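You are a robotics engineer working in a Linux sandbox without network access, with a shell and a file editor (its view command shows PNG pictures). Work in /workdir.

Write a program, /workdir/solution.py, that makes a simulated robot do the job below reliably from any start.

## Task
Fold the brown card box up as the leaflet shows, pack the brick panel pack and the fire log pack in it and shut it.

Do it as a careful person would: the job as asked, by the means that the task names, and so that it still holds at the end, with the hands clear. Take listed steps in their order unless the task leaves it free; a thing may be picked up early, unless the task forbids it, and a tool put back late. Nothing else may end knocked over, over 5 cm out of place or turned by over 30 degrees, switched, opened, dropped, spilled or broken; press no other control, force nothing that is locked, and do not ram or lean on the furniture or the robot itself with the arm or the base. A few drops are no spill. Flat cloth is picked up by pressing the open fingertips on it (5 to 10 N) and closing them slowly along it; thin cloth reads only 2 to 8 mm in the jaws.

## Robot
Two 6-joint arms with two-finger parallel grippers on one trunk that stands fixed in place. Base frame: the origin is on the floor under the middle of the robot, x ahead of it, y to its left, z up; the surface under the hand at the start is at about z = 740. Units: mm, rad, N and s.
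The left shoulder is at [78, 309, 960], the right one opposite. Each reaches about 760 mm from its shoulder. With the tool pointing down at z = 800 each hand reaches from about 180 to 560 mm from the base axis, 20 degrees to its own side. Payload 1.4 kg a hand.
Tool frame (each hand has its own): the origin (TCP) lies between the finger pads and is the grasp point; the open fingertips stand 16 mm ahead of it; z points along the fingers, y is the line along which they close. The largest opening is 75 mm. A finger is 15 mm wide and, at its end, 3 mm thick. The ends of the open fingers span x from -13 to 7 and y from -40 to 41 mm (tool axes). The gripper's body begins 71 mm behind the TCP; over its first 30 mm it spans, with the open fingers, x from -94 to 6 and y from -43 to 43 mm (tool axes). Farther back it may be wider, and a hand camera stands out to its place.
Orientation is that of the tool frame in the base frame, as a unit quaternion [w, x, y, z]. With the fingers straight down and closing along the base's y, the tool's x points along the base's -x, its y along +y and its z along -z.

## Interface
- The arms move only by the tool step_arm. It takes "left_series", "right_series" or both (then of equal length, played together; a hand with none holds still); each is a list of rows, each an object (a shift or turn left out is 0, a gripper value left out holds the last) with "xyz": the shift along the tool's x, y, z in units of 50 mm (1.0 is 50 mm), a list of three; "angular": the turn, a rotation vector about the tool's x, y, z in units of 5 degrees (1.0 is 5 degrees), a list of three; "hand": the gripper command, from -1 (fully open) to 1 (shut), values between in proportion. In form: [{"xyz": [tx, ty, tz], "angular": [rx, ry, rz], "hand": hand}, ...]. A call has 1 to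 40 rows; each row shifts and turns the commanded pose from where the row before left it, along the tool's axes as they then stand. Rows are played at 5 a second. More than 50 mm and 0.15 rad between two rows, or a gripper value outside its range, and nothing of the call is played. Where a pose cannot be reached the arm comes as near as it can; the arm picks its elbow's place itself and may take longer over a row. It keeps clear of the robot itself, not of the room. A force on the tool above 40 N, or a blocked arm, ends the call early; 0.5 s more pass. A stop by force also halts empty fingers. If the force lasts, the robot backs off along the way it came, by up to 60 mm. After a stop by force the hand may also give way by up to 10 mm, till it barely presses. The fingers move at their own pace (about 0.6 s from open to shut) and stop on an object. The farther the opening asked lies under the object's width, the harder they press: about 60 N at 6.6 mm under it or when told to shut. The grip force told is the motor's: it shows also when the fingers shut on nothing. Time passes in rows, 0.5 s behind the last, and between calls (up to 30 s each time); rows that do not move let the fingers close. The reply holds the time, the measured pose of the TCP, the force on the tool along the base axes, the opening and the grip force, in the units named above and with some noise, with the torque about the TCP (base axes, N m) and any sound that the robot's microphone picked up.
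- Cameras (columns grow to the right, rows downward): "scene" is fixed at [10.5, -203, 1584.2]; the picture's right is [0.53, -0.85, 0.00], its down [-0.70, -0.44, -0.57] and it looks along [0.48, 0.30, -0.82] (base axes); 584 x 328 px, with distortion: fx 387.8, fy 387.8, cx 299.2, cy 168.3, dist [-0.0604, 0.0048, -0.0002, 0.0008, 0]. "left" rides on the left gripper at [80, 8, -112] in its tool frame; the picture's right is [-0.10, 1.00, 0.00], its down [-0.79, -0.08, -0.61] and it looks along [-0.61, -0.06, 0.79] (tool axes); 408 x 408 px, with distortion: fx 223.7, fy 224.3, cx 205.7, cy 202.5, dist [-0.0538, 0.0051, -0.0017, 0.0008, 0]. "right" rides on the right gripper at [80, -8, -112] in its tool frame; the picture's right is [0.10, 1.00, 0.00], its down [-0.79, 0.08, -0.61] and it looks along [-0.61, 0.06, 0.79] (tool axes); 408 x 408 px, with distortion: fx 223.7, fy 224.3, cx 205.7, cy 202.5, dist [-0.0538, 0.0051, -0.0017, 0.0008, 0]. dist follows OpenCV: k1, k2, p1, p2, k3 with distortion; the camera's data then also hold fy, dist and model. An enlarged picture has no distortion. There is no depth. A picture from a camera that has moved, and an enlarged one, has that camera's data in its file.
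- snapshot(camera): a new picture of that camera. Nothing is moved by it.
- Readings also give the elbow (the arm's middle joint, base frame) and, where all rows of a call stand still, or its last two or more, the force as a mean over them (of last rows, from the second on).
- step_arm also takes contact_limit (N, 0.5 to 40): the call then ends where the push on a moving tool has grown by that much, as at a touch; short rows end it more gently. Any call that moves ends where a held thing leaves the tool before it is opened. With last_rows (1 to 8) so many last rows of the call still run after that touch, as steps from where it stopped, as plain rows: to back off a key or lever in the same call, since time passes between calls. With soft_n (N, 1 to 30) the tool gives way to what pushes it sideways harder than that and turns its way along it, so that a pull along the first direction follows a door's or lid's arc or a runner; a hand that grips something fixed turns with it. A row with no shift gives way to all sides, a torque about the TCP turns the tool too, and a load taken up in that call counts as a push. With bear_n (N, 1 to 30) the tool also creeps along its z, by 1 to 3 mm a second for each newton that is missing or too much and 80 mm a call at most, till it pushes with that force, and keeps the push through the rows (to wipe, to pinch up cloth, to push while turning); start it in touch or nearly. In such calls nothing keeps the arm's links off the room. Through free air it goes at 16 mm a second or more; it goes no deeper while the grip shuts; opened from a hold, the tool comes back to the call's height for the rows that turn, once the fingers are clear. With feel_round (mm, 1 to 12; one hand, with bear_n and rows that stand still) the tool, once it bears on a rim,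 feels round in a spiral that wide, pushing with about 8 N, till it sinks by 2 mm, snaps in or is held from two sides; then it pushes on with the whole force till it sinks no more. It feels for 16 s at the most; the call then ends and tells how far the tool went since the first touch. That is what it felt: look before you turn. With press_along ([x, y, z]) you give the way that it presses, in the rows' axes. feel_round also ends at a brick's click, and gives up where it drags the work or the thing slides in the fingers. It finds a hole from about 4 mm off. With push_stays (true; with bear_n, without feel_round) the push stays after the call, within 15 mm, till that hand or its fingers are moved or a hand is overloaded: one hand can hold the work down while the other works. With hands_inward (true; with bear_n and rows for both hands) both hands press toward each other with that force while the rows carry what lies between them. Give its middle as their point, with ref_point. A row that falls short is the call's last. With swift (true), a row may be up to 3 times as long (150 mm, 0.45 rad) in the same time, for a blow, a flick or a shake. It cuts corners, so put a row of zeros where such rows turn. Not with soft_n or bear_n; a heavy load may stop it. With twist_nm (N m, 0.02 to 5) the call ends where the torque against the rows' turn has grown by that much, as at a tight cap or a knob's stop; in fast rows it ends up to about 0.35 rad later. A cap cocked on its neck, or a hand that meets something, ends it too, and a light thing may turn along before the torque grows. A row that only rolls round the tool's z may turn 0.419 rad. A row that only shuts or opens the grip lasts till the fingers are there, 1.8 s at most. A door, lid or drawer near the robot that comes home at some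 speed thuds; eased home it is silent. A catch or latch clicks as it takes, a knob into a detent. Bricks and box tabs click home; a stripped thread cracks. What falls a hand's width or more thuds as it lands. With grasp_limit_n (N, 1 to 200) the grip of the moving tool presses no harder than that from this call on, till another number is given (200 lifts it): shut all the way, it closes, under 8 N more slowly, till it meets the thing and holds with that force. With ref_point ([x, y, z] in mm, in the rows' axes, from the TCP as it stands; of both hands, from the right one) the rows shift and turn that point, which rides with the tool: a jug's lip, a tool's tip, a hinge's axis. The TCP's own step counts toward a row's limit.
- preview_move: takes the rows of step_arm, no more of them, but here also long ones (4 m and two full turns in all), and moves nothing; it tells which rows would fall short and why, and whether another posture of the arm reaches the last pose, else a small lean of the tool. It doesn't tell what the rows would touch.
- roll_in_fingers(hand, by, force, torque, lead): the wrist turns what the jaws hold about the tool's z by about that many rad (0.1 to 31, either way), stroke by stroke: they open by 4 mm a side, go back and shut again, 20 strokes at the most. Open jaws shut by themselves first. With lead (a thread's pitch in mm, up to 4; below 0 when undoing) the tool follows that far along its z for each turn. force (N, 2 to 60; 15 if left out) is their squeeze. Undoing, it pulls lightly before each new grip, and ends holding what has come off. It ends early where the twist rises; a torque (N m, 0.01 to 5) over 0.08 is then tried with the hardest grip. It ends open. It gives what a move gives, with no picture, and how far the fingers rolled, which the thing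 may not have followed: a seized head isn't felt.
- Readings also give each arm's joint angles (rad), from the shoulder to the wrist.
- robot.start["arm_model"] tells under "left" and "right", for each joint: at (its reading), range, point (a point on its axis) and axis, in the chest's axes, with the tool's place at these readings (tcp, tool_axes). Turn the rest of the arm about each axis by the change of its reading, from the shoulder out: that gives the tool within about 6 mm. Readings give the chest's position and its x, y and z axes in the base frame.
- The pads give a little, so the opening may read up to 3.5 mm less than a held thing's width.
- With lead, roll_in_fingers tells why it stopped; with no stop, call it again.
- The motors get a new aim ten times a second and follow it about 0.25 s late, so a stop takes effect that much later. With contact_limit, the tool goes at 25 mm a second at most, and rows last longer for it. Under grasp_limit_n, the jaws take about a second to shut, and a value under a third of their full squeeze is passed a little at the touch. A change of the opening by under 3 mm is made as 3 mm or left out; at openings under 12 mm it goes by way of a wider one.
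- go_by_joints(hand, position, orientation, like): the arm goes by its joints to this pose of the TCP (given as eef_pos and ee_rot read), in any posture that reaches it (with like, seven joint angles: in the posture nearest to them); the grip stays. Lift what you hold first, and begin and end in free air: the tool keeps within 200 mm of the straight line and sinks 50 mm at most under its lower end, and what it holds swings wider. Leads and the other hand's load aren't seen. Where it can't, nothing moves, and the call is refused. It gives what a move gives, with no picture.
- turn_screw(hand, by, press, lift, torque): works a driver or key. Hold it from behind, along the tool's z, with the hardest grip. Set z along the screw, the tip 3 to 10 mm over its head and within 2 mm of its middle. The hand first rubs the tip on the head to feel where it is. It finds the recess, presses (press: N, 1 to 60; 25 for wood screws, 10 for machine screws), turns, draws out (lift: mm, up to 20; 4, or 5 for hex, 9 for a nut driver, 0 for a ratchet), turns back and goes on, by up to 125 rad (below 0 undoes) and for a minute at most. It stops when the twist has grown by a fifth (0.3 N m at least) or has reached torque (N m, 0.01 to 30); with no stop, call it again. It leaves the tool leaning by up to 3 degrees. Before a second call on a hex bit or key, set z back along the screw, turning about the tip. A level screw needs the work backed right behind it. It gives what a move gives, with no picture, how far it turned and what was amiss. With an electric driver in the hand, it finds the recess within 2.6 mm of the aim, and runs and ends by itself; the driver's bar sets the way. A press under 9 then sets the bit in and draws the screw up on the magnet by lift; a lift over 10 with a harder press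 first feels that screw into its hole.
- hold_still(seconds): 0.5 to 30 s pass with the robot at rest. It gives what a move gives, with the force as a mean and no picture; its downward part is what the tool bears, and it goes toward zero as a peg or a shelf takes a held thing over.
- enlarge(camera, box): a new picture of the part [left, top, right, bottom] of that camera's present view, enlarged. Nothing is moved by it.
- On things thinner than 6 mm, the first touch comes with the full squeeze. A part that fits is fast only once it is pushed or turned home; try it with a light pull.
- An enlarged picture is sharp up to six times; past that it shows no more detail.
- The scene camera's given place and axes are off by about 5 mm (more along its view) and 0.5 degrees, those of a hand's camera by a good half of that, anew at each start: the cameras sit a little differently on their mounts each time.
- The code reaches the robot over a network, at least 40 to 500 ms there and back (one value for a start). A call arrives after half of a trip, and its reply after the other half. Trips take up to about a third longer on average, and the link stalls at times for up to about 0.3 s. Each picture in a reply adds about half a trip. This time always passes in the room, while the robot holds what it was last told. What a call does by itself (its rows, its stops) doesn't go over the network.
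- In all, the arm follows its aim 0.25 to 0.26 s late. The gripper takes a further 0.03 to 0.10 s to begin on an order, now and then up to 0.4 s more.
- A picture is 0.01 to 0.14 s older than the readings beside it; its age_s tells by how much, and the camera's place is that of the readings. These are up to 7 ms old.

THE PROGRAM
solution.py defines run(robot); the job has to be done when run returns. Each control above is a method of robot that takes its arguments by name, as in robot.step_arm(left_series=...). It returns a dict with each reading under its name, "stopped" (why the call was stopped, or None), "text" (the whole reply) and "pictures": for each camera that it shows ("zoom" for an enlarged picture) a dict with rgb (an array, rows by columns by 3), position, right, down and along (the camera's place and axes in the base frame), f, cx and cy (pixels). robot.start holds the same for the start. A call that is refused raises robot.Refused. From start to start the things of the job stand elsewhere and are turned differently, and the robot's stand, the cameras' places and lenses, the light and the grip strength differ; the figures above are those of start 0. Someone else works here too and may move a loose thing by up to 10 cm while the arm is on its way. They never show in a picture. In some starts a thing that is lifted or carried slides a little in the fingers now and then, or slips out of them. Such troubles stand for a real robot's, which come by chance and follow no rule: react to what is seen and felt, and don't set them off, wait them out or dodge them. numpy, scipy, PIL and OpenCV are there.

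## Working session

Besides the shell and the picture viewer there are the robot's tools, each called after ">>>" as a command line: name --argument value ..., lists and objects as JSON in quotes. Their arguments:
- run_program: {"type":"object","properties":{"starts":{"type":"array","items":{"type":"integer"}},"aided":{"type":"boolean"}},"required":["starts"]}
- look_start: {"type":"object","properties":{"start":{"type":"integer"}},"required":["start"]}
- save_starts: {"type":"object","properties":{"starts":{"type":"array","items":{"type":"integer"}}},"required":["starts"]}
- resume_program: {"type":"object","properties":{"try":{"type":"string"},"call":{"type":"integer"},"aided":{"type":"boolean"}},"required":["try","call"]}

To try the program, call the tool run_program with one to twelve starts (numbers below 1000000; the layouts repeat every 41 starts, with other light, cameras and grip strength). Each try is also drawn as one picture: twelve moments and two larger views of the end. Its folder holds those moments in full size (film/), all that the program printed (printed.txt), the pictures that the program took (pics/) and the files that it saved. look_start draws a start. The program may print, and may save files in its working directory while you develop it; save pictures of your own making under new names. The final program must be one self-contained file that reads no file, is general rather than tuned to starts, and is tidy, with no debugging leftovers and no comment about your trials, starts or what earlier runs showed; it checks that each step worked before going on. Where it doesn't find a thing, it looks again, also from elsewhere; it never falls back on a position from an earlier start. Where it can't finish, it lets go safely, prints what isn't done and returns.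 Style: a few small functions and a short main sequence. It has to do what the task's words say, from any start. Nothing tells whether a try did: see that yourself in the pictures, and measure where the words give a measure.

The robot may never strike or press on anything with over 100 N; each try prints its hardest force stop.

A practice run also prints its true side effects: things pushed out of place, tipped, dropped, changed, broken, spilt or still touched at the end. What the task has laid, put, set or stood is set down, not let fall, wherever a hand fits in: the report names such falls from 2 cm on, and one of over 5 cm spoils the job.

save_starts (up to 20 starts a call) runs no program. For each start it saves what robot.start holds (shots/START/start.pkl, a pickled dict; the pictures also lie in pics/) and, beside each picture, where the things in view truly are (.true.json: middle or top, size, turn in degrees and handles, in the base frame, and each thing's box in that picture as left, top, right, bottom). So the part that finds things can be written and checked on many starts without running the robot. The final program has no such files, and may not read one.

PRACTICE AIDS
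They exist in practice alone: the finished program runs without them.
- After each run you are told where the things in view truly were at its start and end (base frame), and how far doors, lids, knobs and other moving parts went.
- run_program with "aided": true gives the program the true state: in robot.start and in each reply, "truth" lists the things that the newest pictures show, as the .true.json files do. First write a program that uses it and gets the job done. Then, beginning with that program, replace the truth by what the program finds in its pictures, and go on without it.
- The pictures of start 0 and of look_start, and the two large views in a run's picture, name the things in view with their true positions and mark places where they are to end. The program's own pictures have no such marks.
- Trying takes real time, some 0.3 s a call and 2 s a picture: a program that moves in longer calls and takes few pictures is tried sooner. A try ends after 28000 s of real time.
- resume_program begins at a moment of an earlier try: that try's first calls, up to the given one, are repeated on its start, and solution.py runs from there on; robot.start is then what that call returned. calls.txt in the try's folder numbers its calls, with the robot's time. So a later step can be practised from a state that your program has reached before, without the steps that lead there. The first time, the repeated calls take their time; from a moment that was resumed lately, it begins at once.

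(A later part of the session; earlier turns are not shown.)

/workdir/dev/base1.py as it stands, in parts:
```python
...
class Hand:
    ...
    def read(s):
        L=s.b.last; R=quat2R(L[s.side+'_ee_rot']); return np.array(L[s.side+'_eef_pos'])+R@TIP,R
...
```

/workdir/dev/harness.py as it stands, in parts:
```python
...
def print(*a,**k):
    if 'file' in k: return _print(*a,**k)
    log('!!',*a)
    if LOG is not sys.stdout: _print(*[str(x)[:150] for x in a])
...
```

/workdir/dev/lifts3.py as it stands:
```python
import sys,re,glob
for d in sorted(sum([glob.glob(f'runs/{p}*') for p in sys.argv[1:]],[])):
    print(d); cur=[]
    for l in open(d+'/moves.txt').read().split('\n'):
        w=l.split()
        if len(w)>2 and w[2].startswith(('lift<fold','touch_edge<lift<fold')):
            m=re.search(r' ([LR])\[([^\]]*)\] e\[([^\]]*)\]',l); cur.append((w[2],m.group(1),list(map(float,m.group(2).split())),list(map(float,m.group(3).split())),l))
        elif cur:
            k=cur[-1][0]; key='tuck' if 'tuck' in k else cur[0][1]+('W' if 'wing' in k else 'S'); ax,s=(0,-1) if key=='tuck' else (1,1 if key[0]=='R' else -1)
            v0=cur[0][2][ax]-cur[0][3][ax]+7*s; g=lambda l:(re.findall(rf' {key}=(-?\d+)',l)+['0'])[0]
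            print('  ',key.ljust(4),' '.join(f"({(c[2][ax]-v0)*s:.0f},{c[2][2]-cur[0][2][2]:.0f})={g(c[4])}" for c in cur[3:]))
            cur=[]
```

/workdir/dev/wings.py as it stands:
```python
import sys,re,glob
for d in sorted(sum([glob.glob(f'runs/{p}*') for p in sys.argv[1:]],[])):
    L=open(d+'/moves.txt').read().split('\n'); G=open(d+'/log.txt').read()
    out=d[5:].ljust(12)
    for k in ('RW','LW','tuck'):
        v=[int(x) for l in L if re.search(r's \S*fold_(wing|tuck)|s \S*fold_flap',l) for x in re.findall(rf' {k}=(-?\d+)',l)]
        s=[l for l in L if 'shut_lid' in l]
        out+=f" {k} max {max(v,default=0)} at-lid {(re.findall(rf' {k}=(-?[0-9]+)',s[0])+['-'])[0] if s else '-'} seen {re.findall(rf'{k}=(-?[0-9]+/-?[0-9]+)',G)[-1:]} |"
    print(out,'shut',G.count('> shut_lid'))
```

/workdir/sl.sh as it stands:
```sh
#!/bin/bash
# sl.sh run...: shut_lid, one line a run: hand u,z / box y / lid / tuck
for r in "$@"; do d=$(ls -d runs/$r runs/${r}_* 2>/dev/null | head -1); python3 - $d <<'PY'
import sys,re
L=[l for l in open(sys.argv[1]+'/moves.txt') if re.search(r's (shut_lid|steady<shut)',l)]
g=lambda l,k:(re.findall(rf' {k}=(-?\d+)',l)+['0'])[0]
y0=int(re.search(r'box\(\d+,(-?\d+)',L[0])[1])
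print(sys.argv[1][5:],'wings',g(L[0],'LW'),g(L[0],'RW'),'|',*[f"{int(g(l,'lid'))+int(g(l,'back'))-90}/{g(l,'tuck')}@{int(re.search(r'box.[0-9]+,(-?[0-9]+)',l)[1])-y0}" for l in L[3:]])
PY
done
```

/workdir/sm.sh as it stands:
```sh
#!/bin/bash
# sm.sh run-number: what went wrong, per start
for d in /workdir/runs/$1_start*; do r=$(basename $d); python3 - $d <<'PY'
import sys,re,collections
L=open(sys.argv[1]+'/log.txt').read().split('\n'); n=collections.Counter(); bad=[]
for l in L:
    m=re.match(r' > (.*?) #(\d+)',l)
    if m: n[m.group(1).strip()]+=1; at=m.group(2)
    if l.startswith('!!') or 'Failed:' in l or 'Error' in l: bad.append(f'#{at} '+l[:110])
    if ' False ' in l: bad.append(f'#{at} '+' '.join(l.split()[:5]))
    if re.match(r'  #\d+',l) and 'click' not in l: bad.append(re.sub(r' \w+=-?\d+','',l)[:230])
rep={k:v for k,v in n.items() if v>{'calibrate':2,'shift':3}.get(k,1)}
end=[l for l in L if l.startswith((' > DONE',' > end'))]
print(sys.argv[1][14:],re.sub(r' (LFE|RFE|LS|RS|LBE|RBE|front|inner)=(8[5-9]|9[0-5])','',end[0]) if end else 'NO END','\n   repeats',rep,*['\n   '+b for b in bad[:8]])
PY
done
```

>>> run_program --starts '[6,19,1,14,4,9]' --aided true

```text
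start 6: the program ran to its end; ended at 2042 s after 959 calls; force stops 0; side effects: none; picture: runs/100_start6/film.png
truly, at the start (base frame, mm): brown card box middle [344.0, -49.0, 741.0], turned -55.0 degrees; brick panel pack middle [658.0, -84.0, 748.0], turned 74.0 degrees; brown card box inside top [346.0, -48.0, 743.0], turned -55.0 degrees; fire log pack middle [428.0, -237.0, 748.0], turned 141.0 degrees; brass tie rod middle [505.0, -309.0, 836.0], turned 90.0 degrees; brown card box right front ear middle [330.0, -184.0, 741.0], turned to -0.0 degrees (shut 90.0, open 0.0); brown card box inner wall middle [224.0, -134.0, 741.0], turned to -0.0 degrees (shut 90.0, open 0.0); brown card box wall top middle [248.0, -117.0, 741.0], turned to -0.0 degrees (shut 90.0, open 0.0); brown card box right side middle [403.0, -132.0, 741.0], turned to -0.0 degrees (shut 90.0, open 0.0); brown card box front wall middle [271.0, -101.0, 741.0], turned to -0.0 degrees (shut 90.0, open 0.0); brown card box right back ear middle [476.0, -80.0, 741.0], turned to 0.0 degrees (shut 90.0, open 0.0); brown card box left front ear middle [212.0, -18.0, 741.0], turned to -0.0 degrees (shut 90.0, open 0.0); stair tread middle [482.0, -420.0, 773.0], turned 96.0 degrees; brown card box back wall middle [418.0, 3.0, 741.0], turned to -0.0 degrees (shut 90.0, open 0.0); brown card box left side middle [285.0, 35.0, 741.0], turned to -0.0 degrees (shut 90.0, open 0.0); stair tread middle [603.0, -307.0, 773.0], turned 84.0 degrees
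truly, at the end (base frame, mm): brown card box wall top middle [371.0, -128.0, 792.0], turned to 91.0 degrees (shut 90.0, open 0.0); brown card box front wall middle [371.0, -131.0, 767.0], turned to 89.4 degrees (shut 90.0, open 0.0); brown card box lid middle [371.0, -60.0, 789.0], turned to 95.2 degrees (shut 90.0, open 0.0); brown card box inner wall middle [371.0, -124.0, 767.0], turned to 88.2 degrees (shut 90.0, open 0.0); brown card box lid flap middle [371.0, -119.0, 765.0], turned to 84.5 degrees (shut 90.0, open 0.0); brass tie rod middle [505.0, -309.0, 836.0], turned 90.0 degrees; brown card box left lid wing middle [300.0, -61.0, 770.0], turned to 92.7 degrees (shut 90.0, open 0.0); brown card box left side middle [295.0, -66.0, 767.0], turned to 89.8 degrees (shut 90.0, open 0.0); brown card box right side middle [448.0, -67.0, 767.0], turned to 89.8 degrees (shut 90.0, open 0.0); brown card box back wall middle [372.0, -1.0, 767.0], turned to 87.8 degrees (shut 90.0, open 0.0); stair tread middle [482.0, -420.0, 773.0], turned 96.0 degrees; stair tread middle [603.0, -307.0, 773.0], turned 84.0 degrees
truly, parts that move: brown card box right front ear turns from 90 (shut) to 0 (open) degrees: -0 at the start, -22.3 to 149.9 on the way, 89.6 at the end; brown card box inner wall turns from 90 (shut) to 0 (open) degrees: -0 at the start, -0 to 107.5 on the way, 88.2 at the end; brown card box wall top turns from 90 (shut) to 0 (open) degrees: -0 at the start, -0 to 98.4 on the way, 91 at the end; brown card box right side turns from 90 (shut) to 0 (open) degrees: -0 at the start, -0 to 144.3 on the way, 89.8 at the end; brown card box front wall turns from 90 (shut) to 0 (open) degrees: -0 at the start, -0.1 to 90.7 on the way, 89.4 at the end; brown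 card box right back ear turns from 90 (shut) to 0 (open) degrees: 0 at the start, -22.3 to 159.3 on the way, 89.9 at the end; brown card box left front ear turns from 90 (shut) to 0 (open) degrees: -0 at the start, -22.3 to 150.2 on the way, 89.6 at the end; brown card box back wall turns from 90 (shut) to 0 (open) degrees: -0 at the start, -0.7 to 90.7 on the way, 87.8 at the end

start 19: the program ran to its end; ended at 1758 s after 899 calls; force stops 0; side effects: none; picture: runs/100_start19/film.png
truly, at the start (base frame, mm): brown card box middle [335.0, 110.0, 741.0], turned -80.0 degrees; brick panel pack middle [530.0, -39.0, 748.0], turned -95.0 degrees; brown card box inside top [337.0, 110.0, 743.0], turned -80.0 degrees; fire log pack middle [410.0, -112.0, 748.0], turned 57.0 degrees; brown card box left side middle [318.0, 211.0, 741.0], turned to -0.0 degrees (shut 90.0, open 0.0); brown card box left back ear middle [406.0, 225.0, 741.0], turned to 0.0 degrees (shut 90.0, open 0.0); brown card box back wall middle [424.0, 125.0, 741.0], turned to -0.0 degrees (shut 90.0, open 0.0); brown card box left front ear middle [229.0, 195.0, 741.0], turned to -0.0 degrees (shut 90.0, open 0.0); brown card box front wall middle [247.0, 95.0, 741.0], turned to -0.0 degrees (shut 90.0, open 0.0); stair tread middle [433.0, -643.0, 773.0], turned -94.0 degrees; brown card box left lid wing middle [495.0, 229.0, 741.0], turned to 0.0 degrees (shut 90.0, open 0.0); brown card box lid middle [507.0, 139.0, 741.0], turned to -0.0 degrees (shut 90.0, open 0.0); brown card box wall top middle [218.0, 90.0, 741.0], turned to -0.0 degrees (shut 90.0, open 0.0); brown card box right side middle [352.0, 9.0, 741.0], turned to -0.0 degrees (shut 90.0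, open 0.0); brown card box right back ear middle [440.0, 24.0, 741.0], turned to 0.0 degrees (shut 90.0, open 0.0); stair floor board middle [525.0, -480.0, 771.0], turned -90.0 degrees
truly, at the end (base frame, mm): brass tie rod middle [455.0, -209.0, 836.0], turned 90.0 degrees; brown card box wall top middle [348.0, -25.0, 793.0], turned to 90.5 degrees (shut 90.0, open 0.0); brown card box front wall middle [348.0, -28.0, 767.0], turned to 89.4 degrees (shut 90.0, open 0.0); brown card box inner wall middle [348.0, -21.0, 767.0], turned to 88.7 degrees (shut 90.0, open 0.0); brown card box lid flap middle [348.0, -17.0, 765.0], turned to 84.2 degrees (shut 90.0, open 0.0); brown card box lid middle [349.0, 43.0, 789.0], turned to 95.4 degrees (shut 90.0, open 0.0); brown card box left lid wing middle [278.0, 42.0, 770.0], turned to 92.9 degrees (shut 90.0, open 0.0); brown card box back wall middle [349.0, 101.0, 767.0], turned to 87.7 degrees (shut 90.0, open 0.0); brown card box left side middle [272.0, 37.0, 767.0], turned to 89.8 degrees (shut 90.0, open 0.0); brown card box right side middle [425.0, 35.0, 767.0], turned to 89.8 degrees (shut 90.0, open 0.0); stair tread middle [432.0, -320.0, 773.0], turned 96.0 degrees; stair tread middle [553.0, -207.0, 773.0], turned 84.0 degrees; stair tread middle [496.0, -318.0, 773.0], turned 95.0 degrees; stair tread middle [561.0, -321.0, 773.0], turned 90.0 degrees
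truly, parts that move: brown card box left side turns from 90 (shut) to 0 (open) degrees: -0 at the start, -0 to 145.7 on the way, 89.8 at the end; brown card box left back ear turns from 90 (shut) to 0 (open) degrees: 0 at the start, -26.4 to 158.3 on the way, 89.6 at the end; brown card box back wall turns from 90 (shut) to 0 (open) degrees: -0 at the start, -1.4 to 90.7 on the way, 87.7 at the end; brown card box left front ear turns from 90 (shut) to 0 (open) degrees: -0 at the start, -26.5 to 150.1 on the way, 89.6 at the end; brown card box front wall turns from 90 (shut) to 0 (open) degrees: -0 at the start, -0.1 to 90.8 on the way, 89.4 at the end; brown card box left lid wing turns from 90 (shut) to 0 (open) degrees: 0 at the start, 0 to 157.9 on the way, 92.9 at the end; brown card box lid turns from 90 (shut) to 0 (open) degrees: -0 at the start, -0.1 to 95.4 on the way, 95.4 at the end; brown card box wall top turns from 90 (shut) to 0 (open) degrees: -0 at the start, -0 to 98.6 on the way, 90.5 at the end

start 1: the program ran to its end; ended at 1864 s after 978 calls; force stops 0; side effects: none; picture: runs/100_start1/film.png
truly, at the start (base frame, mm): brown card box middle [319.0, 97.0, 741.0], turned -76.0 degrees; brick panel pack middle [478.0, -90.0, 748.0], turned 90.0 degrees; brown card box inside top [321.0, 98.0, 743.0], turned -76.0 degrees; fire log pack middle [566.0, -95.0, 748.0], turned 38.0 degrees; brown card box left side middle [295.0, 197.0, 741.0], turned to -0.0 degrees (shut 90.0, open 0.0); brown card box left back ear middle [381.0, 218.0, 741.0], turned to 0.0 degrees (shut 90.0, open 0.0); brown card box back wall middle [406.0, 119.0, 741.0], turned to -0.0 degrees (shut 90.0, open 0.0); brown card box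 left front ear middle [207.0, 175.0, 741.0], turned to -0.0 degrees (shut 90.0, open 0.0); brown card box left lid wing middle [469.0, 228.0, 741.0], turned to 0.0 degrees (shut 90.0, open 0.0); stair tread middle [434.0, -642.0, 773.0], turned -94.0 degrees; brown card box lid middle [488.0, 139.0, 741.0], turned to -0.0 degrees (shut 90.0, open 0.0); brown card box front wall middle [232.0, 76.0, 741.0], turned to -0.0 degrees (shut 90.0, open 0.0); stair tread middle [433.0, -320.0, 773.0], turned 96.0 degrees; stair floor board middle [525.0, -480.0, 771.0], turned -90.0 degrees; stair tread middle [500.0, -638.0, 773.0], turned -85.0 degrees; brown card box wall top middle [204.0, 69.0, 741.0], turned to -0.0 degrees (shut 90.0, open 0.0)
truly, at the end (base frame, mm): brass tie rod middle [455.0, -208.0, 836.0], turned 90.0 degrees; brown card box wall top middle [358.0, -28.0, 793.0], turned to 89.5 degrees (shut 90.0, open 0.0); brown card box front wall middle [358.0, -32.0, 767.0], turned to 89.4 degrees (shut 90.0, open 0.0); brown card box inner wall middle [358.0, -24.0, 767.0], turned to 89.7 degrees (shut 90.0, open 0.0); brown card box lid flap middle [358.0, -20.0, 766.0], turned to 84.9 degrees (shut 90.0, open 0.0); brown card box lid middle [358.0, 40.0, 790.0], turned to 94.9 degrees (shut 90.0, open 0.0); brown card box left lid wing middle [287.0, 38.0, 771.0], turned to 92.2 degrees (shut 90.0, open 0.0); brown card box left side middle [282.0, 33.0, 767.0], turned to 89.7 degrees (shut 90.0, open 0.0); brown card box back wall middle [359.0, 98.0, 767.0], turned to 87.7 degrees (shut 90.0, open 0.0); brown card box right side middle [435.0, 32.0, 767.0], turned to 89.7 degrees (shut 90.0, open 0.0); stair tread middle [433.0, -320.0, 773.0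], turned 96.0 degrees; stair tread middle [553.0, -207.0, 773.0], turned 84.0 degrees; stair tread middle [496.0, -318.0, 773.0], turned 95.0 degrees; stair tread middle [561.0, -321.0, 773.0], turned 90.0 degrees
truly, parts that move: brown card box left side turns from 90 (shut) to 0 (open) degrees: -0 at the start, -0 to 143.7 on the way, 89.7 at the end; brown card box left back ear turns from 90 (shut) to 0 (open) degrees: 0 at the start, -20.7 to 154.9 on the way, 89.8 at the end; brown card box back wall turns from 90 (shut) to 0 (open) degrees: -0 at the start, -2.1 to 90.6 on the way, 87.7 at the end; brown card box left front ear turns from 90 (shut) to 0 (open) degrees: -0 at the start, -20.8 to 149.7 on the way, 89.6 at the end; brown card box left lid wing turns from 90 (shut) to 0 (open) degrees: 0 at the start, 0 to 156.3 on the way, 92.2 at the end; brown card box lid turns from 90 (shut) to 0 (open) degrees: -0 at the start, -0 to 94.9 on the way, 94.9 at the end; brown card box front wall turns from 90 (shut) to 0 (open) degrees: -0 at the start, -0.1 to 90.8 on the way, 89.4 at the end; brown card box wall top turns from 90 (shut) to 0 (open) degrees: -0 at the start, -0 to 98.4 on the way, 89.5 at the end

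start 14: the program ran to its end; ended at 1885 s after 986 calls; force stops 0; side effects: none; picture: runs/100_start14/film.png
truly, at the start (base frame, mm): brown card box middle [404.0, 96.0, 741.0], turned -101.0 degrees; brick panel pack middle [444.0, -140.0, 748.0], turned 90.0 degrees; brown card box inside top [405.0, 96.0, 743.0], turned -101.0 degrees; fire log pack middle [669.0, -101.0, 748.0], turned -167.0 degrees; brown card box front wall middle [315.0, 113.0, 741.0], turned to -0.0 degrees (shut 90.0, open 0.0); brown card box wall top middle [287.0, 119.0, 741.0], turned to -0.0 degrees (shut 90.0, open 0.0); brown card box inner wall middle [259.0, 124.0, 741.0], turned to -0.0 degrees (shut 90.0, open 0.0); brown card box right front ear middle [296.0, 13.0, 741.0], turned to -0.0 degrees (shut 90.0, open 0.0); brown card box left front ear middle [335.0, 213.0, 741.0], turned to -0.0 degrees (shut 90.0, open 0.0); brown card box right side middle [384.0, -4.0, 741.0], turned to -0.0 degrees (shut 90.0, open 0.0); brown card box left side middle [423.0, 196.0, 741.0], turned to -0.0 degrees (shut 90.0, open 0.0); brown card box back wall middle [492.0, 79.0, 741.0], turned to -0.0 degrees (shut 90.0, open 0.0); brown card box right back ear middle [472.0, -21.0, 741.0], turned to 0.0 degrees (shut 90.0, open 0.0); brass tie rod middle [555.0, -258.0, 836.0], turned 90.0 degrees; brown card box left back ear middle [511.0, 179.0, 741.0], turned to 0.0 degrees (shut 90.0, open 0.0); brown card box lid middle [575.0, 62.0, 741.0], turned to -0.0 degrees (shut 90.0, open 0.0)
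truly, at the end (base frame, mm): brown card box wall top middle [352.0, -79.0, 793.0], turned to 89.7 degrees (shut 90.0, open 0.0); brown card box front wall middle [352.0, -82.0, 767.0], turned to 89.4 degrees (shut 90.0, open 0.0); brown card box inner wall middle [352.0, -75.0, 767.0], turned to 89.5 degrees (shut 90.0, open 0.0); brown card box lid flap middle [352.0, -71.0, 767.0], turned to 85.0 degrees (shut 90.0, open 0.0); brown card box lid middle [353.0, -11.0, 790.0], turned to 94.7 degrees (shut 90.0, open 0.0); brown card box left lid wing middle [282.0, -13.0, 771.0], turned to 95.0 degrees (shut 90.0, open 0.0); brown card box left side middle [276.0, -18.0, 767.0], turned to 89.7 degrees (shut 90.0, open 0.0); brown card box back wall middle [353.0, 47.0, 767.0], turned to 87.7 degrees (shut 90.0, open 0.0); brass tie rod middle [555.0, -258.0, 836.0], turned 90.0 degrees; brown card box right side middle [429.0, -18.0, 767.0], turned to 89.7 degrees (shut 90.0, open 0.0); stair tread middle [533.0, -370.0, 773.0], turned 96.0 degrees
truly, parts that move: brown card box front wall turns from 90 (shut) to 0 (open) degrees: -0 at the start, -0.1 to 90.9 on the way, 89.4 at the end; brown card box wall top turns from 90 (shut) to 0 (open) degrees: -0 at the start, -0 to 98.6 on the way, 89.7 at the end; brown card box inner wall turns from 90 (shut) to 0 (open) degrees: -0 at the start, -0.2 to 110 on the way, 89.5 at the end; brown card box right front ear turns from 90 (shut) to 0 (open) degrees: -0 at the start, -16.9 to 148.6 on the way, 89.6 at the end; brown card box left front ear turns from 90 (shut) to 0 (open) degrees: -0 at the start, -17 to 149.8 on the way, 89.6 at the end; brown card box right side turns from 90 (shut) to 0 (open) degrees: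 -0 at the start, -0 to 142.2 on the way, 89.7 at the end; brown card box left side turns from 90 (shut) to 0 (open) degrees: -0 at the start, -0 to 142.3 on the way, 89.7 at the end; brown card box back wall turns from 90 (shut) to 0 (open) degrees: -0 at the start, -0.8 to 90.7 on the way, 87.7 at the end
the finger slipped off the left wing

start 4: the program ran to its end; ended at 1860 s after 973 calls; force stops 0; side effects: none; picture: runs/100_start4/film.png
truly, at the start (base frame, mm): brown card box middle [333.0, 20.0, 741.0], turned -105.0 degrees; brick panel pack middle [416.0, -205.0, 748.0], turned -81.0 degrees; brown card box inside top [335.0, 19.0, 743.0], turned -105.0 degrees; fire log pack middle [683.0, -135.0, 748.0], turned -118.0 degrees; brass tie rod middle [505.0, -259.0, 836.0], turned 90.0 degrees; brown card box left side middle [359.0, 118.0, 741.0], turned to -0.0 degrees (shut 90.0, open 0.0); brown card box left front ear middle [272.0, 141.0, 741.0], turned to -0.0 degrees (shut 90.0, open 0.0); brown card box front wall middle [246.0, 43.0, 741.0], turned to -0.0 degrees (shut 90.0, open 0.0); brown card box wall top middle [218.0, 50.0, 741.0], turned to -0.0 degrees (shut 90.0, open 0.0); brown card box right back ear middle [393.0, -102.0, 741.0], turned to 0.0 degrees (shut 90.0, open 0.0); brown card box left back ear middle [446.0, 95.0, 741.0], turned to 0.0 degrees (shut 90.0, open 0.0); brown card box inner wall middle [191.0, 58.0, 741.0], turned to -0.0 degrees (shut 90.0, open 0.0); brown card box right lid wing middle [481.0, -114.0, 741.0], turned to 0.0 degrees (shut 90.0, open 0.0); brown card box back wall middle [420.0, -3.0, 741.0], turned to -0.0 degrees (shut 90.0, open 0.0); brown card box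 right side middle [307.0, -79.0, 741.0], turned to -0.0 degrees (shut 90.0, open 0.0); brown card box right front ear middle [220.0, -56.0, 741.0], turned to -0.0 degrees (shut 90.0, open 0.0)
truly, at the end (base frame, mm): brown card box wall top middle [371.0, -83.0, 793.0], turned to 90.5 degrees (shut 90.0, open 0.0); brass tie rod middle [505.0, -259.0, 836.0], turned 90.0 degrees; brown card box front wall middle [371.0, -86.0, 767.0], turned to 89.4 degrees (shut 90.0, open 0.0); brown card box inner wall middle [371.0, -79.0, 767.0], turned to 88.7 degrees (shut 90.0, open 0.0); brown card box lid flap middle [371.0, -75.0, 766.0], turned to 84.9 degrees (shut 90.0, open 0.0); brown card box lid middle [370.0, -15.0, 790.0], turned to 94.8 degrees (shut 90.0, open 0.0); brown card box left lid wing middle [299.0, -18.0, 771.0], turned to 93.5 degrees (shut 90.0, open 0.0); brown card box left side middle [293.0, -23.0, 767.0], turned to 89.7 degrees (shut 90.0, open 0.0); brown card box back wall middle [369.0, 43.0, 767.0], turned to 87.7 degrees (shut 90.0, open 0.0); brown card box right side middle [447.0, -21.0, 767.0], turned to 89.7 degrees (shut 90.0, open 0.0); stair tread middle [482.0, -370.0, 773.0], turned 96.0 degrees; stair tread middle [603.0, -257.0, 773.0], turned 84.0 degrees; stair tread middle [546.0, -368.0, 773.0], turned 95.0 degrees
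truly, parts that move: brown card box left side turns from 90 (shut) to 0 (open) degrees: -0 at the start, -0 to 144.4 on the way, 89.7 at the end; brown card box left front ear turns from 90 (shut) to 0 (open) degrees: -0 at the start, -22.8 to 150.1 on the way, 89.6 at the end; brown card box front wall turns from 90 (shut) to 0 (open) degrees: -0 at the start, -0.1 to 90.7 on the way, 89.4 at the end; brown card box wall top turns from 90 (shut) to 0 (open) degrees: -0 at the start, -0 to 98.6 on the way, 90.5 at the end; brown card box right back ear turns from 90 (shut) to 0 (open) degrees: 0 at the start, -20.9 to 157.8 on the way, 89.5 at the end; brown card box left back ear turns from 90 (shut) to 0 (open) degrees: 0 at the start, -22.7 to 154.9 on the way, 89.5 at the end; brown card box inner wall turns from 90 (shut) to 0 (open) degrees: -0 at the start, -0 to 110.7 on the way, 88.7 at the end; brown card box right lid wing turns from 90 (shut) to 0 (open) degrees: 0 at the start, 0 to 156.1 on the way, 92.1 at the end

start 9: the program ran to its end; ended at 1829 s after 979 calls; force stops 0; side effects: none; picture: runs/100_start9/film.png
truly, at the start (base frame, mm): brown card box middle [381.0, 49.0, 741.0], turned -50.0 degrees; brick panel pack middle [590.0, -63.0, 748.0], turned 35.0 degrees; brown card box inside top [383.0, 50.0, 743.0], turned -50.0 degrees; fire log pack middle [463.0, -139.0, 748.0], turned 76.0 degrees; brown card box left side middle [316.0, 128.0, 741.0], turned to -0.0 degrees (shut 90.0, open 0.0); stair tread middle [434.0, -642.0, 773.0], turned -94.0 degrees; brown card box left front ear middle [247.0, 70.0, 741.0], turned to -0.0 degrees (shut 90.0, open 0.0); brown card box left back ear middle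 [384.0, 185.0, 741.0], turned to 0.0 degrees (shut 90.0, open 0.0); brown card box front wall middle [312.0, -8.0, 741.0], turned to -0.0 degrees (shut 90.0, open 0.0); brown card box back wall middle [450.0, 107.0, 741.0], turned to -0.0 degrees (shut 90.0, open 0.0); stair tread middle [500.0, -638.0, 773.0], turned -85.0 degrees; brown card box wall top middle [290.0, -27.0, 741.0], turned to -0.0 degrees (shut 90.0, open 0.0); brown card box left lid wing middle [459.0, 233.0, 741.0], turned to 0.0 degrees (shut 90.0, open 0.0); stair floor board middle [525.0, -480.0, 771.0], turned -90.0 degrees; brown card box inner wall middle [268.0, -45.0, 741.0], turned to -0.0 degrees (shut 90.0, open 0.0); stair tread middle [433.0, -320.0, 773.0], turned 96.0 degrees
truly, at the end (base frame, mm): brass tie rod middle [455.0, -208.0, 836.0], turned 90.0 degrees; brown card box wall top middle [346.0, -29.0, 792.0], turned to 90.6 degrees (shut 90.0, open 0.0); brown card box front wall middle [346.0, -32.0, 767.0], turned to 89.4 degrees (shut 90.0, open 0.0); brown card box inner wall middle [346.0, -25.0, 767.0], turned to 88.6 degrees (shut 90.0, open 0.0); brown card box lid flap middle [346.0, -20.0, 766.0], turned to 85.0 degrees (shut 90.0, open 0.0); brown card box lid middle [347.0, 39.0, 790.0], turned to 94.7 degrees (shut 90.0, open 0.0); brown card box left lid wing middle [276.0, 39.0, 771.0], turned to 93.9 degrees (shut 90.0, open 0.0); brown card box left side middle [270.0, 34.0, 767.0], turned to 89.8 degrees (shut 90.0, open 0.0); brown card box back wall middle [348.0, 97.0, 767.0], turned to 87.8 degrees (shut 90.0, open 0.0); brown card box right side middle [424.0, 31.0, 767.0], turned to 89.8 degrees (shut 90.0, open 0.0); stair tread middle [433.0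, -320.0, 773.0], turned 96.0 degrees; stair tread middle [553.0, -207.0, 773.0], turned 84.0 degrees; stair tread middle [496.0, -318.0, 773.0], turned 95.0 degrees
truly, parts that move: brown card box left side turns from 90 (shut) to 0 (open) degrees: -0 at the start, -0 to 143.3 on the way, 89.8 at the end; brown card box left front ear turns from 90 (shut) to 0 (open) degrees: -0 at the start, -19.7 to 149.2 on the way, 89.6 at the end; brown card box left back ear turns from 90 (shut) to 0 (open) degrees: 0 at the start, -19.7 to 162.5 on the way, 90.6 at the end; brown card box front wall turns from 90 (shut) to 0 (open) degrees: -0 at the start, -0 to 90.8 on the way, 89.4 at the end; brown card box back wall turns from 90 (shut) to 0 (open) degrees: -0 at the start, -1.8 to 90.7 on the way, 87.8 at the end; brown card box wall top turns from 90 (shut) to 0 (open) degrees: -0 at the start, -0 to 98.4 on the way, 90.6 at the end; brown card box left lid wing turns from 90 (shut) to 0 (open) degrees: 0 at the start, 0 to 158.3 on the way, 93.9 at the end; brown card box inner wall turns from 90 (shut) to 0 (open) degrees: -0 at the start, -0 to 105.8 on the way, 88.6 at the end
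```

```bash
cd /workdir; ./sm.sh 100 | cut -c1-260; python3 dev/lifts3.py 100 | cut -c1-200; python3 dev/wings.py 100; ./sl.sh 100_start{6,19,1,14,4,9}
```

```text
100_start1  > DONE #978 box(358,33;90) back=88 LW=92 lid=95 RW=92 top=90 tuck=85 
   repeats {'slide_pack brick panel pack': 2, 'slide_pack fire log pack': 2, 'lift right side': 2, 'lift left side': 2, 'lift right wing': 2, 'fold_wing right': 2, 'lift tuck': 2}
100_start14  > DONE #986 box(353,-18;90) back=88 LW=95 lid=95 RW=95 top=90 tuck=85 
   repeats {'drag': 2, 'lift right side': 2, 'lift left side': 2, 'lift right wing': 2, 'lift left wing': 2, 'fold_wing left': 2, 'lift tuck': 2} 
   #734 !! the finger slipped off the left wing
100_start19  > DONE #899 box(349,36;89) back=88 LW=93 lid=95 RW=92 top=90 tuck=84 
   repeats {'slide_pack brick panel pack': 2, 'lift left side': 2, 'lift left wing': 2, 'lift tuck': 2}
100_start4  > DONE #973 box(370,-22;91) back=88 LW=94 lid=95 RW=92 top=90 tuck=85 
   repeats {'drag': 2, 'lift right side': 2, 'lift left side': 2, 'lift right wing': 2, 'lift left wing': 2, 'lift tuck': 2}
100_start6  > DONE #959 box(371,-67;90) back=88 LW=93 lid=95 RW=94 top=91 tuck=84 
   repeats {'slide_pack fire log pack': 2, 'drag': 2, 'lift right side': 2, 'lift left side': 2, 'lift right wing': 2, 'lift tuck': 2}
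100_start9  > DONE #979 box(347,32;89) back=88 LW=94 lid=95 RW=96 top=91 tuck=85 
   repeats {'lift right side': 2, 'shift': 4, 'lift left side': 2, 'fold_wing right': 2, 'lift left wing': 2, 'lift tuck': 2}
runs/100_start1
   RS   (5,0)=0 (5,3)=0 (5,6)=4 (6,9)=6 (6,10)=8 (6,11)=8 (7,13)=10 (7,14)=12 (9,16)=14 (9,18)=17 (12,26)=26 (-0,40)=9
   RS   (5,1)=7 (6,3)=7 (6,7)=11 (7,11)=15 (7,12)=17 (9,15)=20 (10,17)=23 (11,20)=26 (13,23)=31 (14,25)=34 (18,31)=41 (2,42)=17
   LS   (3,1)=0 (5,2)=0 (8,10)=8 (8,10)=8 (9,11)=9 (9,13)=12 (10,15)=14 (10,17)=17 (13,23)=23 (-1,35)=5
   LS   (6,1)=5 (7,2)=5 (8,10)=14 (9,13)=17 (10,17)=21 (11,19)=24 (12,21)=26 (13,24)=30 (15,26)=34 (19,32)=40 (3,45)=16
   RW   (8,1)=0 (8,5)=0 (8,11)=9 (10,16)=17 (10,16)=18 (10,17)=18 (11,20)=22 (-6,31)=6
   RW   (6,1)=6 (7,6)=9 (7,6)=9 (8,11)=15 (9,12)=19 (9,14)=22 (13,21)=32 (18,27)=42 (1,43)=18
   LW   (5,1)=0 (6,4)=2 (6,6)=3 (6,8)=6 (6,8)=7 (6,10)=9 (6,11)=11 (7,14)=14 (8,16)=18 (19,35)=48 (3,47)=41
   tuck (-0,-0)=0 (2,1)=0 (2,5)=6 (2,7)=6 (2,8)=8 (2,10)=11 (3,12)=14 (4,15)=18 (6,21)=27 (-11,32)=8
   tuck (1,-0)=8 (1,2)=9 (3,8)=18 (3,12)=22 (4,13)=24 (6,16)=29 (6,18)=32 (10,23)=40 (12,26)=46 (-7,38)=20
runs/100_start14
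   RS   (5,1)=0 (6,3)=0 (7,10)=8 (7,10)=8 (7,12)=10 (8,14)=13 (9,18)=17 (10,22)=21 (-4,37)=5
   RS   (5,1)=5 (6,3)=5 (7,10)=14 (8,14)=18 (9,17)=21 (10,19)=24 (11,23)=28 (14,27)=34 (15,29)=37 (1,45)=14
   LS   (6,1)=0 (6,2)=0 (7,6)=4 (7,6)=4 (7,7)=5 (8,10)=8 (8,11)=10 (9,13)=12 (9,16)=15 (12,22)=21 (-4,32)=5
   LS   (6,1)=5 (6,2)=5 (7,8)=12 (8,10)=15 (9,13)=18 (9,16)=20 (10,17)=22 (11,19)=24 (14,24)=32 (18,30)=39 (3,42)=16
   RW   (4,-0)=0 (4,3)=0 (5,3)=0 (5,6)=3 (5,10)=10 (5,11)=10 (5,11)=10 (6,11)=11 (6,12)=12 (6,12)=12 (12,26)=32 (-0,40)=10
   RW   (3,1)=10 (4,2)=11 (5,7)=16 (5,8)=18 (8,15)=28 (10,17)=32 (10,17)=33 (11,18)=34 (13,21)=39 (-3,37)=17
   LW   (6,1)=0 (6,3)=0 (6,3)=1 (7,5)=4 (7,6)=4 (8,7)=6 (8,11)=12 (9,13)=14 (9,14)=15 (9,16)=18 (14,25)=31 (2,40)=53
   LW   (10,0)=31 (37,6)=66 (41,10)=74
   tuck (2,0)=0 (3,1)=0 (4,6)=8 (4,9)=12 (4,11)=14 (6,13)=17 (7,17)=23 (8,21)=28 (-8,38)=8
   tuck (2,-0)=8 (3,2)=10 (5,10)=21 (6,14)=26 (7,16)=29 (9,19)=34 (11,21)=38 (13,25)=44 (-5,38)=18
runs/100_start19
   RS   (4,1)=0 (4,2)=0 (5,2)=0 (6,4)=3 (6,6)=4 (6,9)=7 (7,11)=10 (7,13)=13 (8,15)=15 (15,32)=35 (-0,43)=14
   LS   (4,0)=0 (4,2)=0 (5,8)=7 (5,9)=8 (6,12)=11 (6,13)=13 (7,16)=16 (9,21)=23 (-4,35)=5
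   LS   (3,1)=5 (3,2)=5 (5,10)=14 (5,13)=17 (7,16)=21 (9,20)=25 (10,23)=29 (14,28)=36 (17,33)=44 (-2,46)=18
   RW   (4,-0)=0 (4,2)=0 (5,5)=5 (5,6)=5 (6,7)=6 (6,8)=7 (6,10)=10 (7,11)=12 (8,15)=17 (9,17)=21 (21,36)=51 (7,48)=33
   LW   (5,-1)=0 (5,2)=0 (6,6)=4 (6,7)=6 (6,8)=7 (6,9)=8 (6,12)=13 (7,14)=14 (7,14)=15 (8,17)=20 (12,26)=34 (-2,38)=19
   LW   (5,1)=14 (5,4)=16 (9,12)=28 (10,15)=32 (13,19)=40 (-4,33)=20
   tuck (3,0)=0 (3,2)=0 (4,7)=6 (4,9)=10 (4,12)=14 (5,15)=18 (6,18)=23 (-11,31)=6
   tuck (2,0)=5 (2,2)=6 (3,9)=15 (4,12)=20 (5,14)=23 (6,17)=27 (8,20)=32 (10,23)=37 (12,26)=42 (-6,38)=17
runs/100_start4
   RS   (5,1)=0 (5,2)=0 (5,4)=1 (6,4)=2 (6,7)=5 (6,9)=7 (6,11)=9 (7,13)=12 (8,15)=14 (8,18)=18 (11,24)=24 (-5,36)=6
   RS   (5,1)=6 (4,3)=7 (6,6)=10 (6,9)=14 (8,14)=20 (8,15)=21 (9,17)=22 (9,18)=24 (11,20)=27 (12,24)=32 (14,27)=36 (18,31)=42 (-1,42)=17
   LS   (4,0)=0 (5,2)=0 (4,6)=6 (5,8)=7 (5,10)=10 (6,12)=13 (7,15)=16 (9,22)=24 (-6,35)=6
   LS   (3,0)=6 (4,1)=6 (6,11)=17 (7,13)=20 (7,15)=22 (9,18)=25 (11,22)=31 (13,26)=36 (16,29)=41 (-1,42)=16
   RW   (5,1)=0 (6,3)=0 (6,5)=1 (6,8)=6 (7,9)=7 (8,9)=7 (8,11)=9 (8,12)=11 (9,14)=14 (10,19)=21 (-6,30)=11
   RW   (6,1)=11 (6,4)=11 (9,13)=25 (11,17)=31 (14,22)=40 (14,22)=40 (19,29)=50 (4,46)=30
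   LW   (4,-0)=0 (5,2)=0 (5,3)=2 (5,5)=4 (5,10)=10 (5,10)=10 (6,10)=11 (5,12)=13 (6,12)=14 (8,19)=24 (-8,34)=17
   LW   (4,1)=13 (5,3)=14 (12,18)=37 (18,26)=52 (-1,42)=23
   tuck (2,0)=0 (2,1)=0 (3,5)=6 (3,8)=9 (3,9)=11 (4,11)=14 (4,12)=15 (5,15)=19 (8,22)=29 (-9,33)=9
   tuck (2,0)=9 (2,1)=9 (4,8)=20 (5,11)=23 (6,14)=27 (7,15)=30 (8,18)=34 (9,20)=37 (12,23)=42 (-6,35)=18
runs/100_start6
   RS   (4,1)=0 (4,1)=0 (5,5)=4 (5,6)=5 (5,9)=8 (6,11)=10 (7,13)=12 (7,15)=15 (8,18)=18 (10,23)=25 (-4,34)=7
   RS   (3,1)=6 (4,2)=6 (6,8)=14 (6,10)=16 (7,13)=20 (8,15)=22 (9,18)=25 (11,21)=29 (14,26)=36 (18,31)=43 (1,43)=18
   LS   (5,1)=0 (5,2)=0 (6,6)=4 (6,6)=4 (6,8)=6 (6,10)=8 (7,12)=11 (7,13)=12 (9,16)=14 (9,17)=17 (11,24)=25 (-3,36)=8
   LS   (5,1)=6 (5,2)=6 (6,7)=12 (7,10)=15 (8,14)=19 (9,15)=22 (10,17)=24 (11,20)=27 (13,24)=31 (14,25)=34 (17,30)=40 (1,41)=16
   RW   (4,1)=0 (5,3)=0 (5,5)=2 (5,6)=5 (6,9)=8 (6,12)=12 (8,15)=15 (9,15)=17 (10,18)=21 (-8,31)=5
   RW   (5,0)=5 (5,3)=7 (5,8)=15 (6,9)=15 (7,13)=20 (8,13)=20 (9,16)=23 (10,17)=26 (11,20)=31 (12,21)=32 (14,24)=37 (17,28)=45 (1,43)=20
   LW   (6,1)=0 (6,4)=2 (6,6)=5 (6,8)=6 (6,8)=6 (6,8)=6 (7,10)=9 (7,11)=10 (8,13)=12 (8,13)=13 (8,14)=15 (66,52)=43 (52,65)=37
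   tuck (3,1)=0 (4,2)=0 (4,8)=6 (4,9)=9 (4,9)=10 (5,12)=12 (5,13)=14 (6,15)=17 (7,18)=22 (-9,28)=5
   tuck (2,0)=5 (3,2)=6 (4,7)=13 (4,9)=16 (5,11)=18 (6,15)=23 (7,16)=26 (8,19)=30 (12,25)=38 (15,29)=47 (-3,42)=20
runs/100_start9
   RS   (5,1)=0 (5,2)=0 (6,8)=7 (6,9)=8 (6,10)=10 (6,13)=12 (7,14)=13 (8,17)=17 (9,20)=22 (12,25)=28 (-3,40)=8
   RS   (4,1)=6 (4,2)=7 (7,12)=18 (8,16)=23 (8,16)=23 (9,18)=26 (10,20)=27 (11,22)=31 (14,27)=37 (-2,42)=14
   LS   (5,1)=0 (6,2)=0 (6,5)=3 (7,7)=5 (7,9)=8 (8,11)=10 (8,14)=12 (9,18)=18 (10,18)=18 (11,21)=22 (-4,34)=6
   LS   (5,2)=5 (6,2)=6 (7,8)=12 (7,10)=15 (8,13)=17 (9,15)=20 (10,19)=24 (12,21)=28 (14,26)=34 (18,31)=41 (-1,43)=16
   RW   (5,-0)=0 (7,2)=0 (7,3)=2 (8,9)=9 (8,9)=9 (8,9)=9 (8,12)=12 (8,12)=12 (9,12)=14 (11,16)=19 (55,51)=56 (41,65)=36
   LW   (5,0)=0 (6,3)=0 (6,3)=0 (6,4)=1 (6,6)=4 (6,7)=5 (7,9)=8 (7,10)=10 (8,12)=13 (12,26)=33 (-3,39)=24
   LW   (6,1)=18 (6,2)=18 (11,12)=32 (13,16)=38 (15,17)=43 (19,20)=49 (1,34)=24
   tuck (2,0)=0 (3,2)=2 (4,10)=12 (4,13)=16 (5,16)=20 (6,20)=26 (-10,36)=7
   tuck (2,0)=7 (2,1)=7 (3,8)=16 (4,10)=20 (5,13)=23 (7,16)=28 (9,20)=34 (11,23)=39 (12,25)=43 (-8,36)=18
100_start1   RW max 156 at-lid 92 seen ['92/92'] | LW max 156 at-lid 93 seen ['90/93'] | tuck max 104 at-lid 58 seen ['58/58'] | shut 1
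100_start14  RW max 160 at-lid 95 seen ['92/95'] | LW max 161 at-lid 96 seen ['94/96'] | tuck max 102 at-lid 57 seen ['56/57'] | shut 1
100_start19  RW max 156 at-lid 92 seen ['91/92'] | LW max 158 at-lid 94 seen ['91/94'] | tuck max 97 at-lid 53 seen ['52/54'] | shut 1
100_start4   RW max 156 at-lid 93 seen ['94/93'] | LW max 159 at-lid 94 seen ['90/94'] | tuck max 103 at-lid 56 seen ['55/57'] | shut 1
100_start6   RW max 159 at-lid 94 seen ['96/94'] | LW max 156 at-lid 93 seen ['91/93'] | tuck max 104 at-lid 58 seen ['58/58'] | shut 1
100_start9   RW max 165 at-lid 96 seen ['98/98'] | LW max 158 at-lid 94 seen ['96/94'] | tuck max 97 at-lid 54 seen ['55/54'] | shut 1
100_start6 wings 93 94 | 11/58@-1 29/58@-1 44/58@-1 55/58@-1 54/58@-5 54/58@-6 58/58@-6 58/58@-6 59/73@-6 62/80@-1 63/92@1 63/112@1 69/113@1 72/113@1 76/94@2 92/86@2 93/84@2 93/84@1
100_start19 wings 94 92 | 11/53@0 30/53@0 45/53@-1 56/53@-1 56/53@-2 56/53@-2 63/53@-2 63/53@-2 62/61@-3 65/67@-1 66/76@2 66/96@2 72/97@3 80/93@6 80/93@6 92/86@6 93/86@6 93/84@6
100_start1 wings 93 92 | 12/58@0 31/58@0 45/58@0 56/58@0 56/58@-2 56/58@-2 63/58@-2 63/58@-2 61/64@-4 62/73@-3 63/86@-2 65/102@2 72/101@3 78/94@6 80/93@6 93/88@6 93/87@6 93/85@6
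100_start14 wings 96 95 | 12/57@0 32/57@0 46/57@0 58/57@0 58/57@-3 58/57@-3 62/57@-5 62/57@-5 58/69@-8 63/74@-2 64/85@1 64/104@1 71/108@1 76/101@3 79/93@3 93/86@3 93/86@3 93/85@3
100_start4 wings 94 93 | 12/56@0 31/56@0 44/56@0 54/56@0 54/56@-3 53/56@-4 59/56@-4 59/56@-5 58/72@-6 62/77@-2 62/91@0 62/112@0 68/115@0 72/115@0 75/94@1 91/87@1 93/85@1 93/85@1
100_start9 wings 94 96 | 11/54@0 31/54@0 44/54@0 56/54@0 56/54@-1 56/54@-1 61/54@-2 61/54@-3 59/68@-4 63/73@0 63/84@3 64/107@3 70/108@3 76/102@3 79/94@4 92/87@4 93/86@4 93/85@3
```

```bash
cd /workdir; for s in 1 9; do sed -n '/checkpoint 12 /,/checkpoint 13 /p' runs/100_start$s/log.txt | grep -E '^ >|^!!|box v' | sed -E 's/ (LFE|RFE|LS|RS|LBE|RBE|front|inner|top)=[0-9]+//g' | cut -c1-170; done; python3 - <<'E'
import re
for s in (1,9):
    L=open(f'/workdir/runs/100_start{s}/moves.txt').read().split('\n')
    idx=[i for i,l in enumerate(L) if 'lift<fold_flap<fold_wing' in l]
    # end of first run
    j=next(i for i,l in enumerate(L) if i>idx[0] and 'swing<fold_flap' in l)
    for l in L[j-8:j+6]:
        l=re.sub(r' (LFE|RFE|LS|RS|LBE|RBE|front|inner|top)=-?\d+','',l); print(l[:150])
    print()
E
```

```text
 > lift right wing #667 box(321,79;0) RW=6
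 > lift right wing #685 box(321,79;0) RW=18
 > fold_wing right #695 box(321,79;0) RW=52
   box v33 0.89 d[-7.   3.5  0. ] RW=52/52
 > fold_wing right #717 box(321,79;0) RW=92
   box v34 0.89 d[-7.   3.5 -0.2] RW=92/92
 > lift right wing #663 box(303,78;0) RW=36
 > fold_wing right #672 box(303,78;0) RW=52
   box v30 0.89 d[7.5 4.5 0.2] RW=52/52
 > fold_wing right #694 box(303,78;0) RW=98
   box v31 0.89 d[8.  4.  0.2] RW=98/98
#684 1293s lift<fold_flap<fold_wing R[191.1 -78.1 28.4] e[0.1 7.9 5.3] w40.6 box(321,79;0) RW=42 
#685 1294s lift<fold_flap<fold_wing R[193.3 -94.9 44.] e[2.2 1.2 3.6] w40.2 box(321,79;0) RW=18 
#686 1296s rise<go<fold_flap R[192.6 -94.7 75.9] e[1.6 1.4 0.9] w40.2 box(321,79;0) RW=18 
#687 1298s travel<go<fold_flap R[182. -125.8 75.4] e[0. -0.5 0.4] w4.7 box(321,79;0) RW=18 
#688 1299s go<fold_flap<fold_wing R[183.1 -126.8 14.7] e[1.1 -1.5 5.3] w0.0 box(321,79;0) RW=18 
#689 1301s settle<go<fold_flap R[184.4 -124.3 13.3] e[2.4 1. 3.9] w0.0 box(321,79;0) RW=18 
#690 1302s settle<go<fold_flap R[184. -125.6 10.9] e[2. -0.3 1.5] w0.0 box(321,79;0) RW=18 
#691 1303s settle<go<fold_flap R[182.5 -125.1 8.5] e[0.5 0.2 -0.9] w0.0 box(321,79;0) RW=18 
#692 1308s swing<fold_flap<fold_wing R[181.2 -69.5 0.6] e[-0.8 -27.7 -16.5] w0.0 box(321,79;0) RW=90 
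#693 1317s wait<fold_flap<fold_wing box(321,79;0) RW=90 
#694 1320s swing<fold_flap<fold_wing R[180.5 -86.4 21.2] e[-1.5 -4.9 -4.8] w0.0 box(321,79;0) RW=68 
#695 1322s rise<fold_flap<fold_wing R[184.1 -83.3 86.7] e[2.1 -1.8 1.8] w0.0 box(321,79;0) RW=52 
#696 1324s rise<post<overview R[182.8 -84. 94.4] e[0.8 -2.4 -0.6] w0.0 box(321,79;0) RW=52 
#697 1327s travel<post<overview R[-5.6 -183.2 288.7] e[-0.6 3.8 3.7] w74.5 box(321,79;0) RW=52 

#661 1240s lift<fold_flap<fold_wing R[189.4 -84.9 19.4] e[-1.6 8.4 1.8] w41.0 box(303,78;0) RW=19 
#662 1241s lift<fold_flap<fold_wing R[189.7 -40.5 54.2] e[-1.3 51.4 33.3] w40.0 box(303,78;0) RW=56 
#663 1242s lift<fold_flap<fold_wing R[194.8 -54.7 68.3] e[5.1 3.8 2.1] w40.0 box(303,78;0) RW=36 
#664 1244s rise<go<fold_flap R[191.2 -56.8 77.8] e[1.5 1.7 2.8] w40.0 box(303,78;0) RW=36 
#665 1245s travel<go<fold_flap R[184.7 -128. 75.3] e[2.7 -2.7 0.3] w0.0 box(303,78;0) RW=36 
#666 1247s go<fold_flap<fold_wing R[183.3 -128.6 10.3] e[1.3 -3.3 0.9] w0.0 box(303,78;0) RW=36 
#667 1248s settle<go<fold_flap R[185.5 -124.4 10.6] e[3.5 0.9 1.2] w0.0 box(303,78;0) RW=36 
#668 1250s settle<go<fold_flap R[182.5 -125.1 10.2] e[0.5 0.2 0.8] w0.0 box(303,78;0) RW=36 
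#669 1255s swing<fold_flap<fold_wing R[180.5 -70.6 4.5] e[-1.5 -28.9 -12.6] w0.0 box(303,78;0) RW=90 
#670 1264s wait<fold_flap<fold_wing box(303,78;0) RW=90 
#671 1267s swing<fold_flap<fold_wing R[179.1 -85.5 20.9] e[-2.8 -3.9 -5.1] w0.0 box(303,78;0) RW=69 
#672 1268s rise<fold_flap<fold_wing R[184. -81. 87.1] e[2. 0.5 2.1] w0.0 box(303,78;0) RW=52 
#673 1270s rise<post<overview R[181.3 -82.4 91.9] e[-0.7 -0.8 -3.1] w0.0 box(303,78;0) RW=52 
#674 1273s travel<post<overview R[-1.9 -184.4 290.5] e[0.4 2.1 5.5] w74.9 box(303,78;0) RW=52 
```

```bash
cd /workdir; grep -h -B0 'put_in' runs/099_start19/moves.txt | sed -n '14,34p' | sed -E 's/ \w+=-?[0-9]+//g; s/stops so far: 1//; s/box\([^)]*\)//' | cut -c1-220; for r in 073 074 083 090 099 100; do for d in runs/${r}_start*; do echo -n "$(basename $d):$(grep -c '> put_in' $d/log.txt) "; done; done
```

```text
#911 1737s put_in<attempt<pack R[-123.4 34.5 14.5] e[1.6 -0.5 1.] w47.2  b[330.0, -103.0, 761.0]-90/1 f[291.0, -376.0, 748.0]10/0 
#912 1741s put_in<attempt<pack R[5.3 28.4 23.] e[2.3 1.4 3.] w47.2  b[337.0, 26.0, 770.0]-90/1 f[291.0, -376.0, 748.0]10/0 
#913 1742s settle<put_in<attempt R[4. 26. 20.] e[1. -1. 0.] w47.2  b[339.0, 25.0, 768.0]-90/1 f[291.0, -376.0, 748.0]10/0 
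#914 1744s settle<put_in<attempt R[3. 27.1 19.9] e[-0. 0.1 -0.1] w47.2  b[338.0, 23.0, 768.0]-90/0 f[291.0, -376.0, 748.0]10/0 
#915 1745s put_in<attempt<pack R[3. 28. 4.2] e[0.1 0.9 -2.] w47.2  b[338.0, 24.0, 752.0]-90/0 f[291.0, -376.0, 748.0]10/0 
#916 1747s put_in<attempt<pack R[2.1 27. 5.3] e[-0.9 0. -1.] w56.1  b[338.0, 24.0, 751.0]-90/0 f[291.0, -376.0, 748.0]10/0 
#917 1749s rise<put_in<attempt R[2.4 26.8 86.8] e[-0.5 -0.2 -3.2] w56.1  b[338.0, 24.0, 751.0]-90/0 f[291.0, -376.0, 748.0]10/0 
--
#933 1774s rise<come_down<put_in R[34.1 2.4 185.6] e[-4.6 1.4 -13.1] w75.0  b[338.0, 24.0, 751.0]-90/0 f[291.0, -376.0, 748.0]10/0 
#934 1778s travel<come_down<put_in R[-405.4 66.1 201.4] e[-3. -4.7 1.4] w75.0  b[338.0, 24.0, 751.0]-90/0 f[291.0, -376.0, 748.0]10/0 
#935 1780s come_down<put_in<attempt R[-405.8 68.8 60.6] e[-3.4 -2. -1.3] w75.0  b[338.0, 24.0, 751.0]-90/0 f[291.0, -376.0, 748.0]10/0 
#936 1782s settle<come_down<put_in R[-403.5 69.2 58.6] e[-1.1 -1.6 -3.4] w75.0  b[338.0, 24.0, 751.0]-90/0 f[291.0, -376.0, 748.0]10/0 
#937 1783s settle<come_down<put_in R[-401.2 71.8 61.4] e[1.2 1. -0.6] w75.0  b[338.0, 24.0, 751.0]-90/0 f[291.0, -376.0, 748.0]10/0 
#938 1784s settle<come_down<put_in R[-400.9 71.4 62.3] e[1.5 0.7 0.3] w75.0  b[338.0, 24.0, 751.0]-90/0 f[291.0, -376.0, 748.0]10/0 
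#939 1786s settle<come_down<put_in R[-402.2 69.1 62.2] e[0.2 -1.7 0.2] w75.0  b[338.0, 24.0, 751.0]-90/0 f[291.0, -376.0, 748.0]10/0 
--
#942 1789s put_in<attempt<pack R[-400.8 70.2 27.2] e[0.1 -0.1 -0.3] w75.0  b[338.0, 24.0, 751.0]-90/0 f[291.0, -376.0, 748.0]10/0 
#943 1791s put_in<attempt<pack R[-399.8 72.1 3.5] e[1.1 1.9 0.] w75.0  b[338.0, 24.0, 751.0]-90/0 f[291.0, -376.0, 748.0]10/0 
#944 1792s settle<put_in<attempt R[-400.4 69.9 3.2] e[0.6 -0.3 -0.3] w75.0  b[338.0, 24.0, 751.0]-90/0 f[291.0, -376.0, 748.0]10/0 
#945 1797s clasp<put_in<attempt R[-400.9 68.2 3.6] e[0. -2.1 0.1] w41.2  b[338.0, 24.0, 751.0]-90/0 f[291.0, -377.0, 749.0]10/0 
#946 1799s put_in<attempt<pack R[-400.6 69.2 29.6] e[0.3 -1.1 2.1] w30.2  b[338.0, 24.0, 751.0]-90/0 f[294.0, -376.0, 748.0]7/0  | stopped in row 4 (right hand): the held thing left the tool; the commanded pose is now th
073_start10:2 073_start17:2 073_start4:0 073_start5:2 073_start7:2 073_start9:2 074_start0:2 074_start11:0 074_start12:0 074_start13:3 074_start4:2 074_start8:2 083_start11:2 083_start12:2 083_start14:2 083_start15:2 083_start16:2 083_start4:2 090_start1:0 090_start18:2 090_start19:2 090_start2:2 090_start3:2 090_start6:2 099_start1:2 099_start14:2 099_start19:3 099_start2:2 099_start4:2 099_start6:0 100_start1:2 100_start14:2 100_start19:2 100_start4:2 100_start6:2 100_start9:2 
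```

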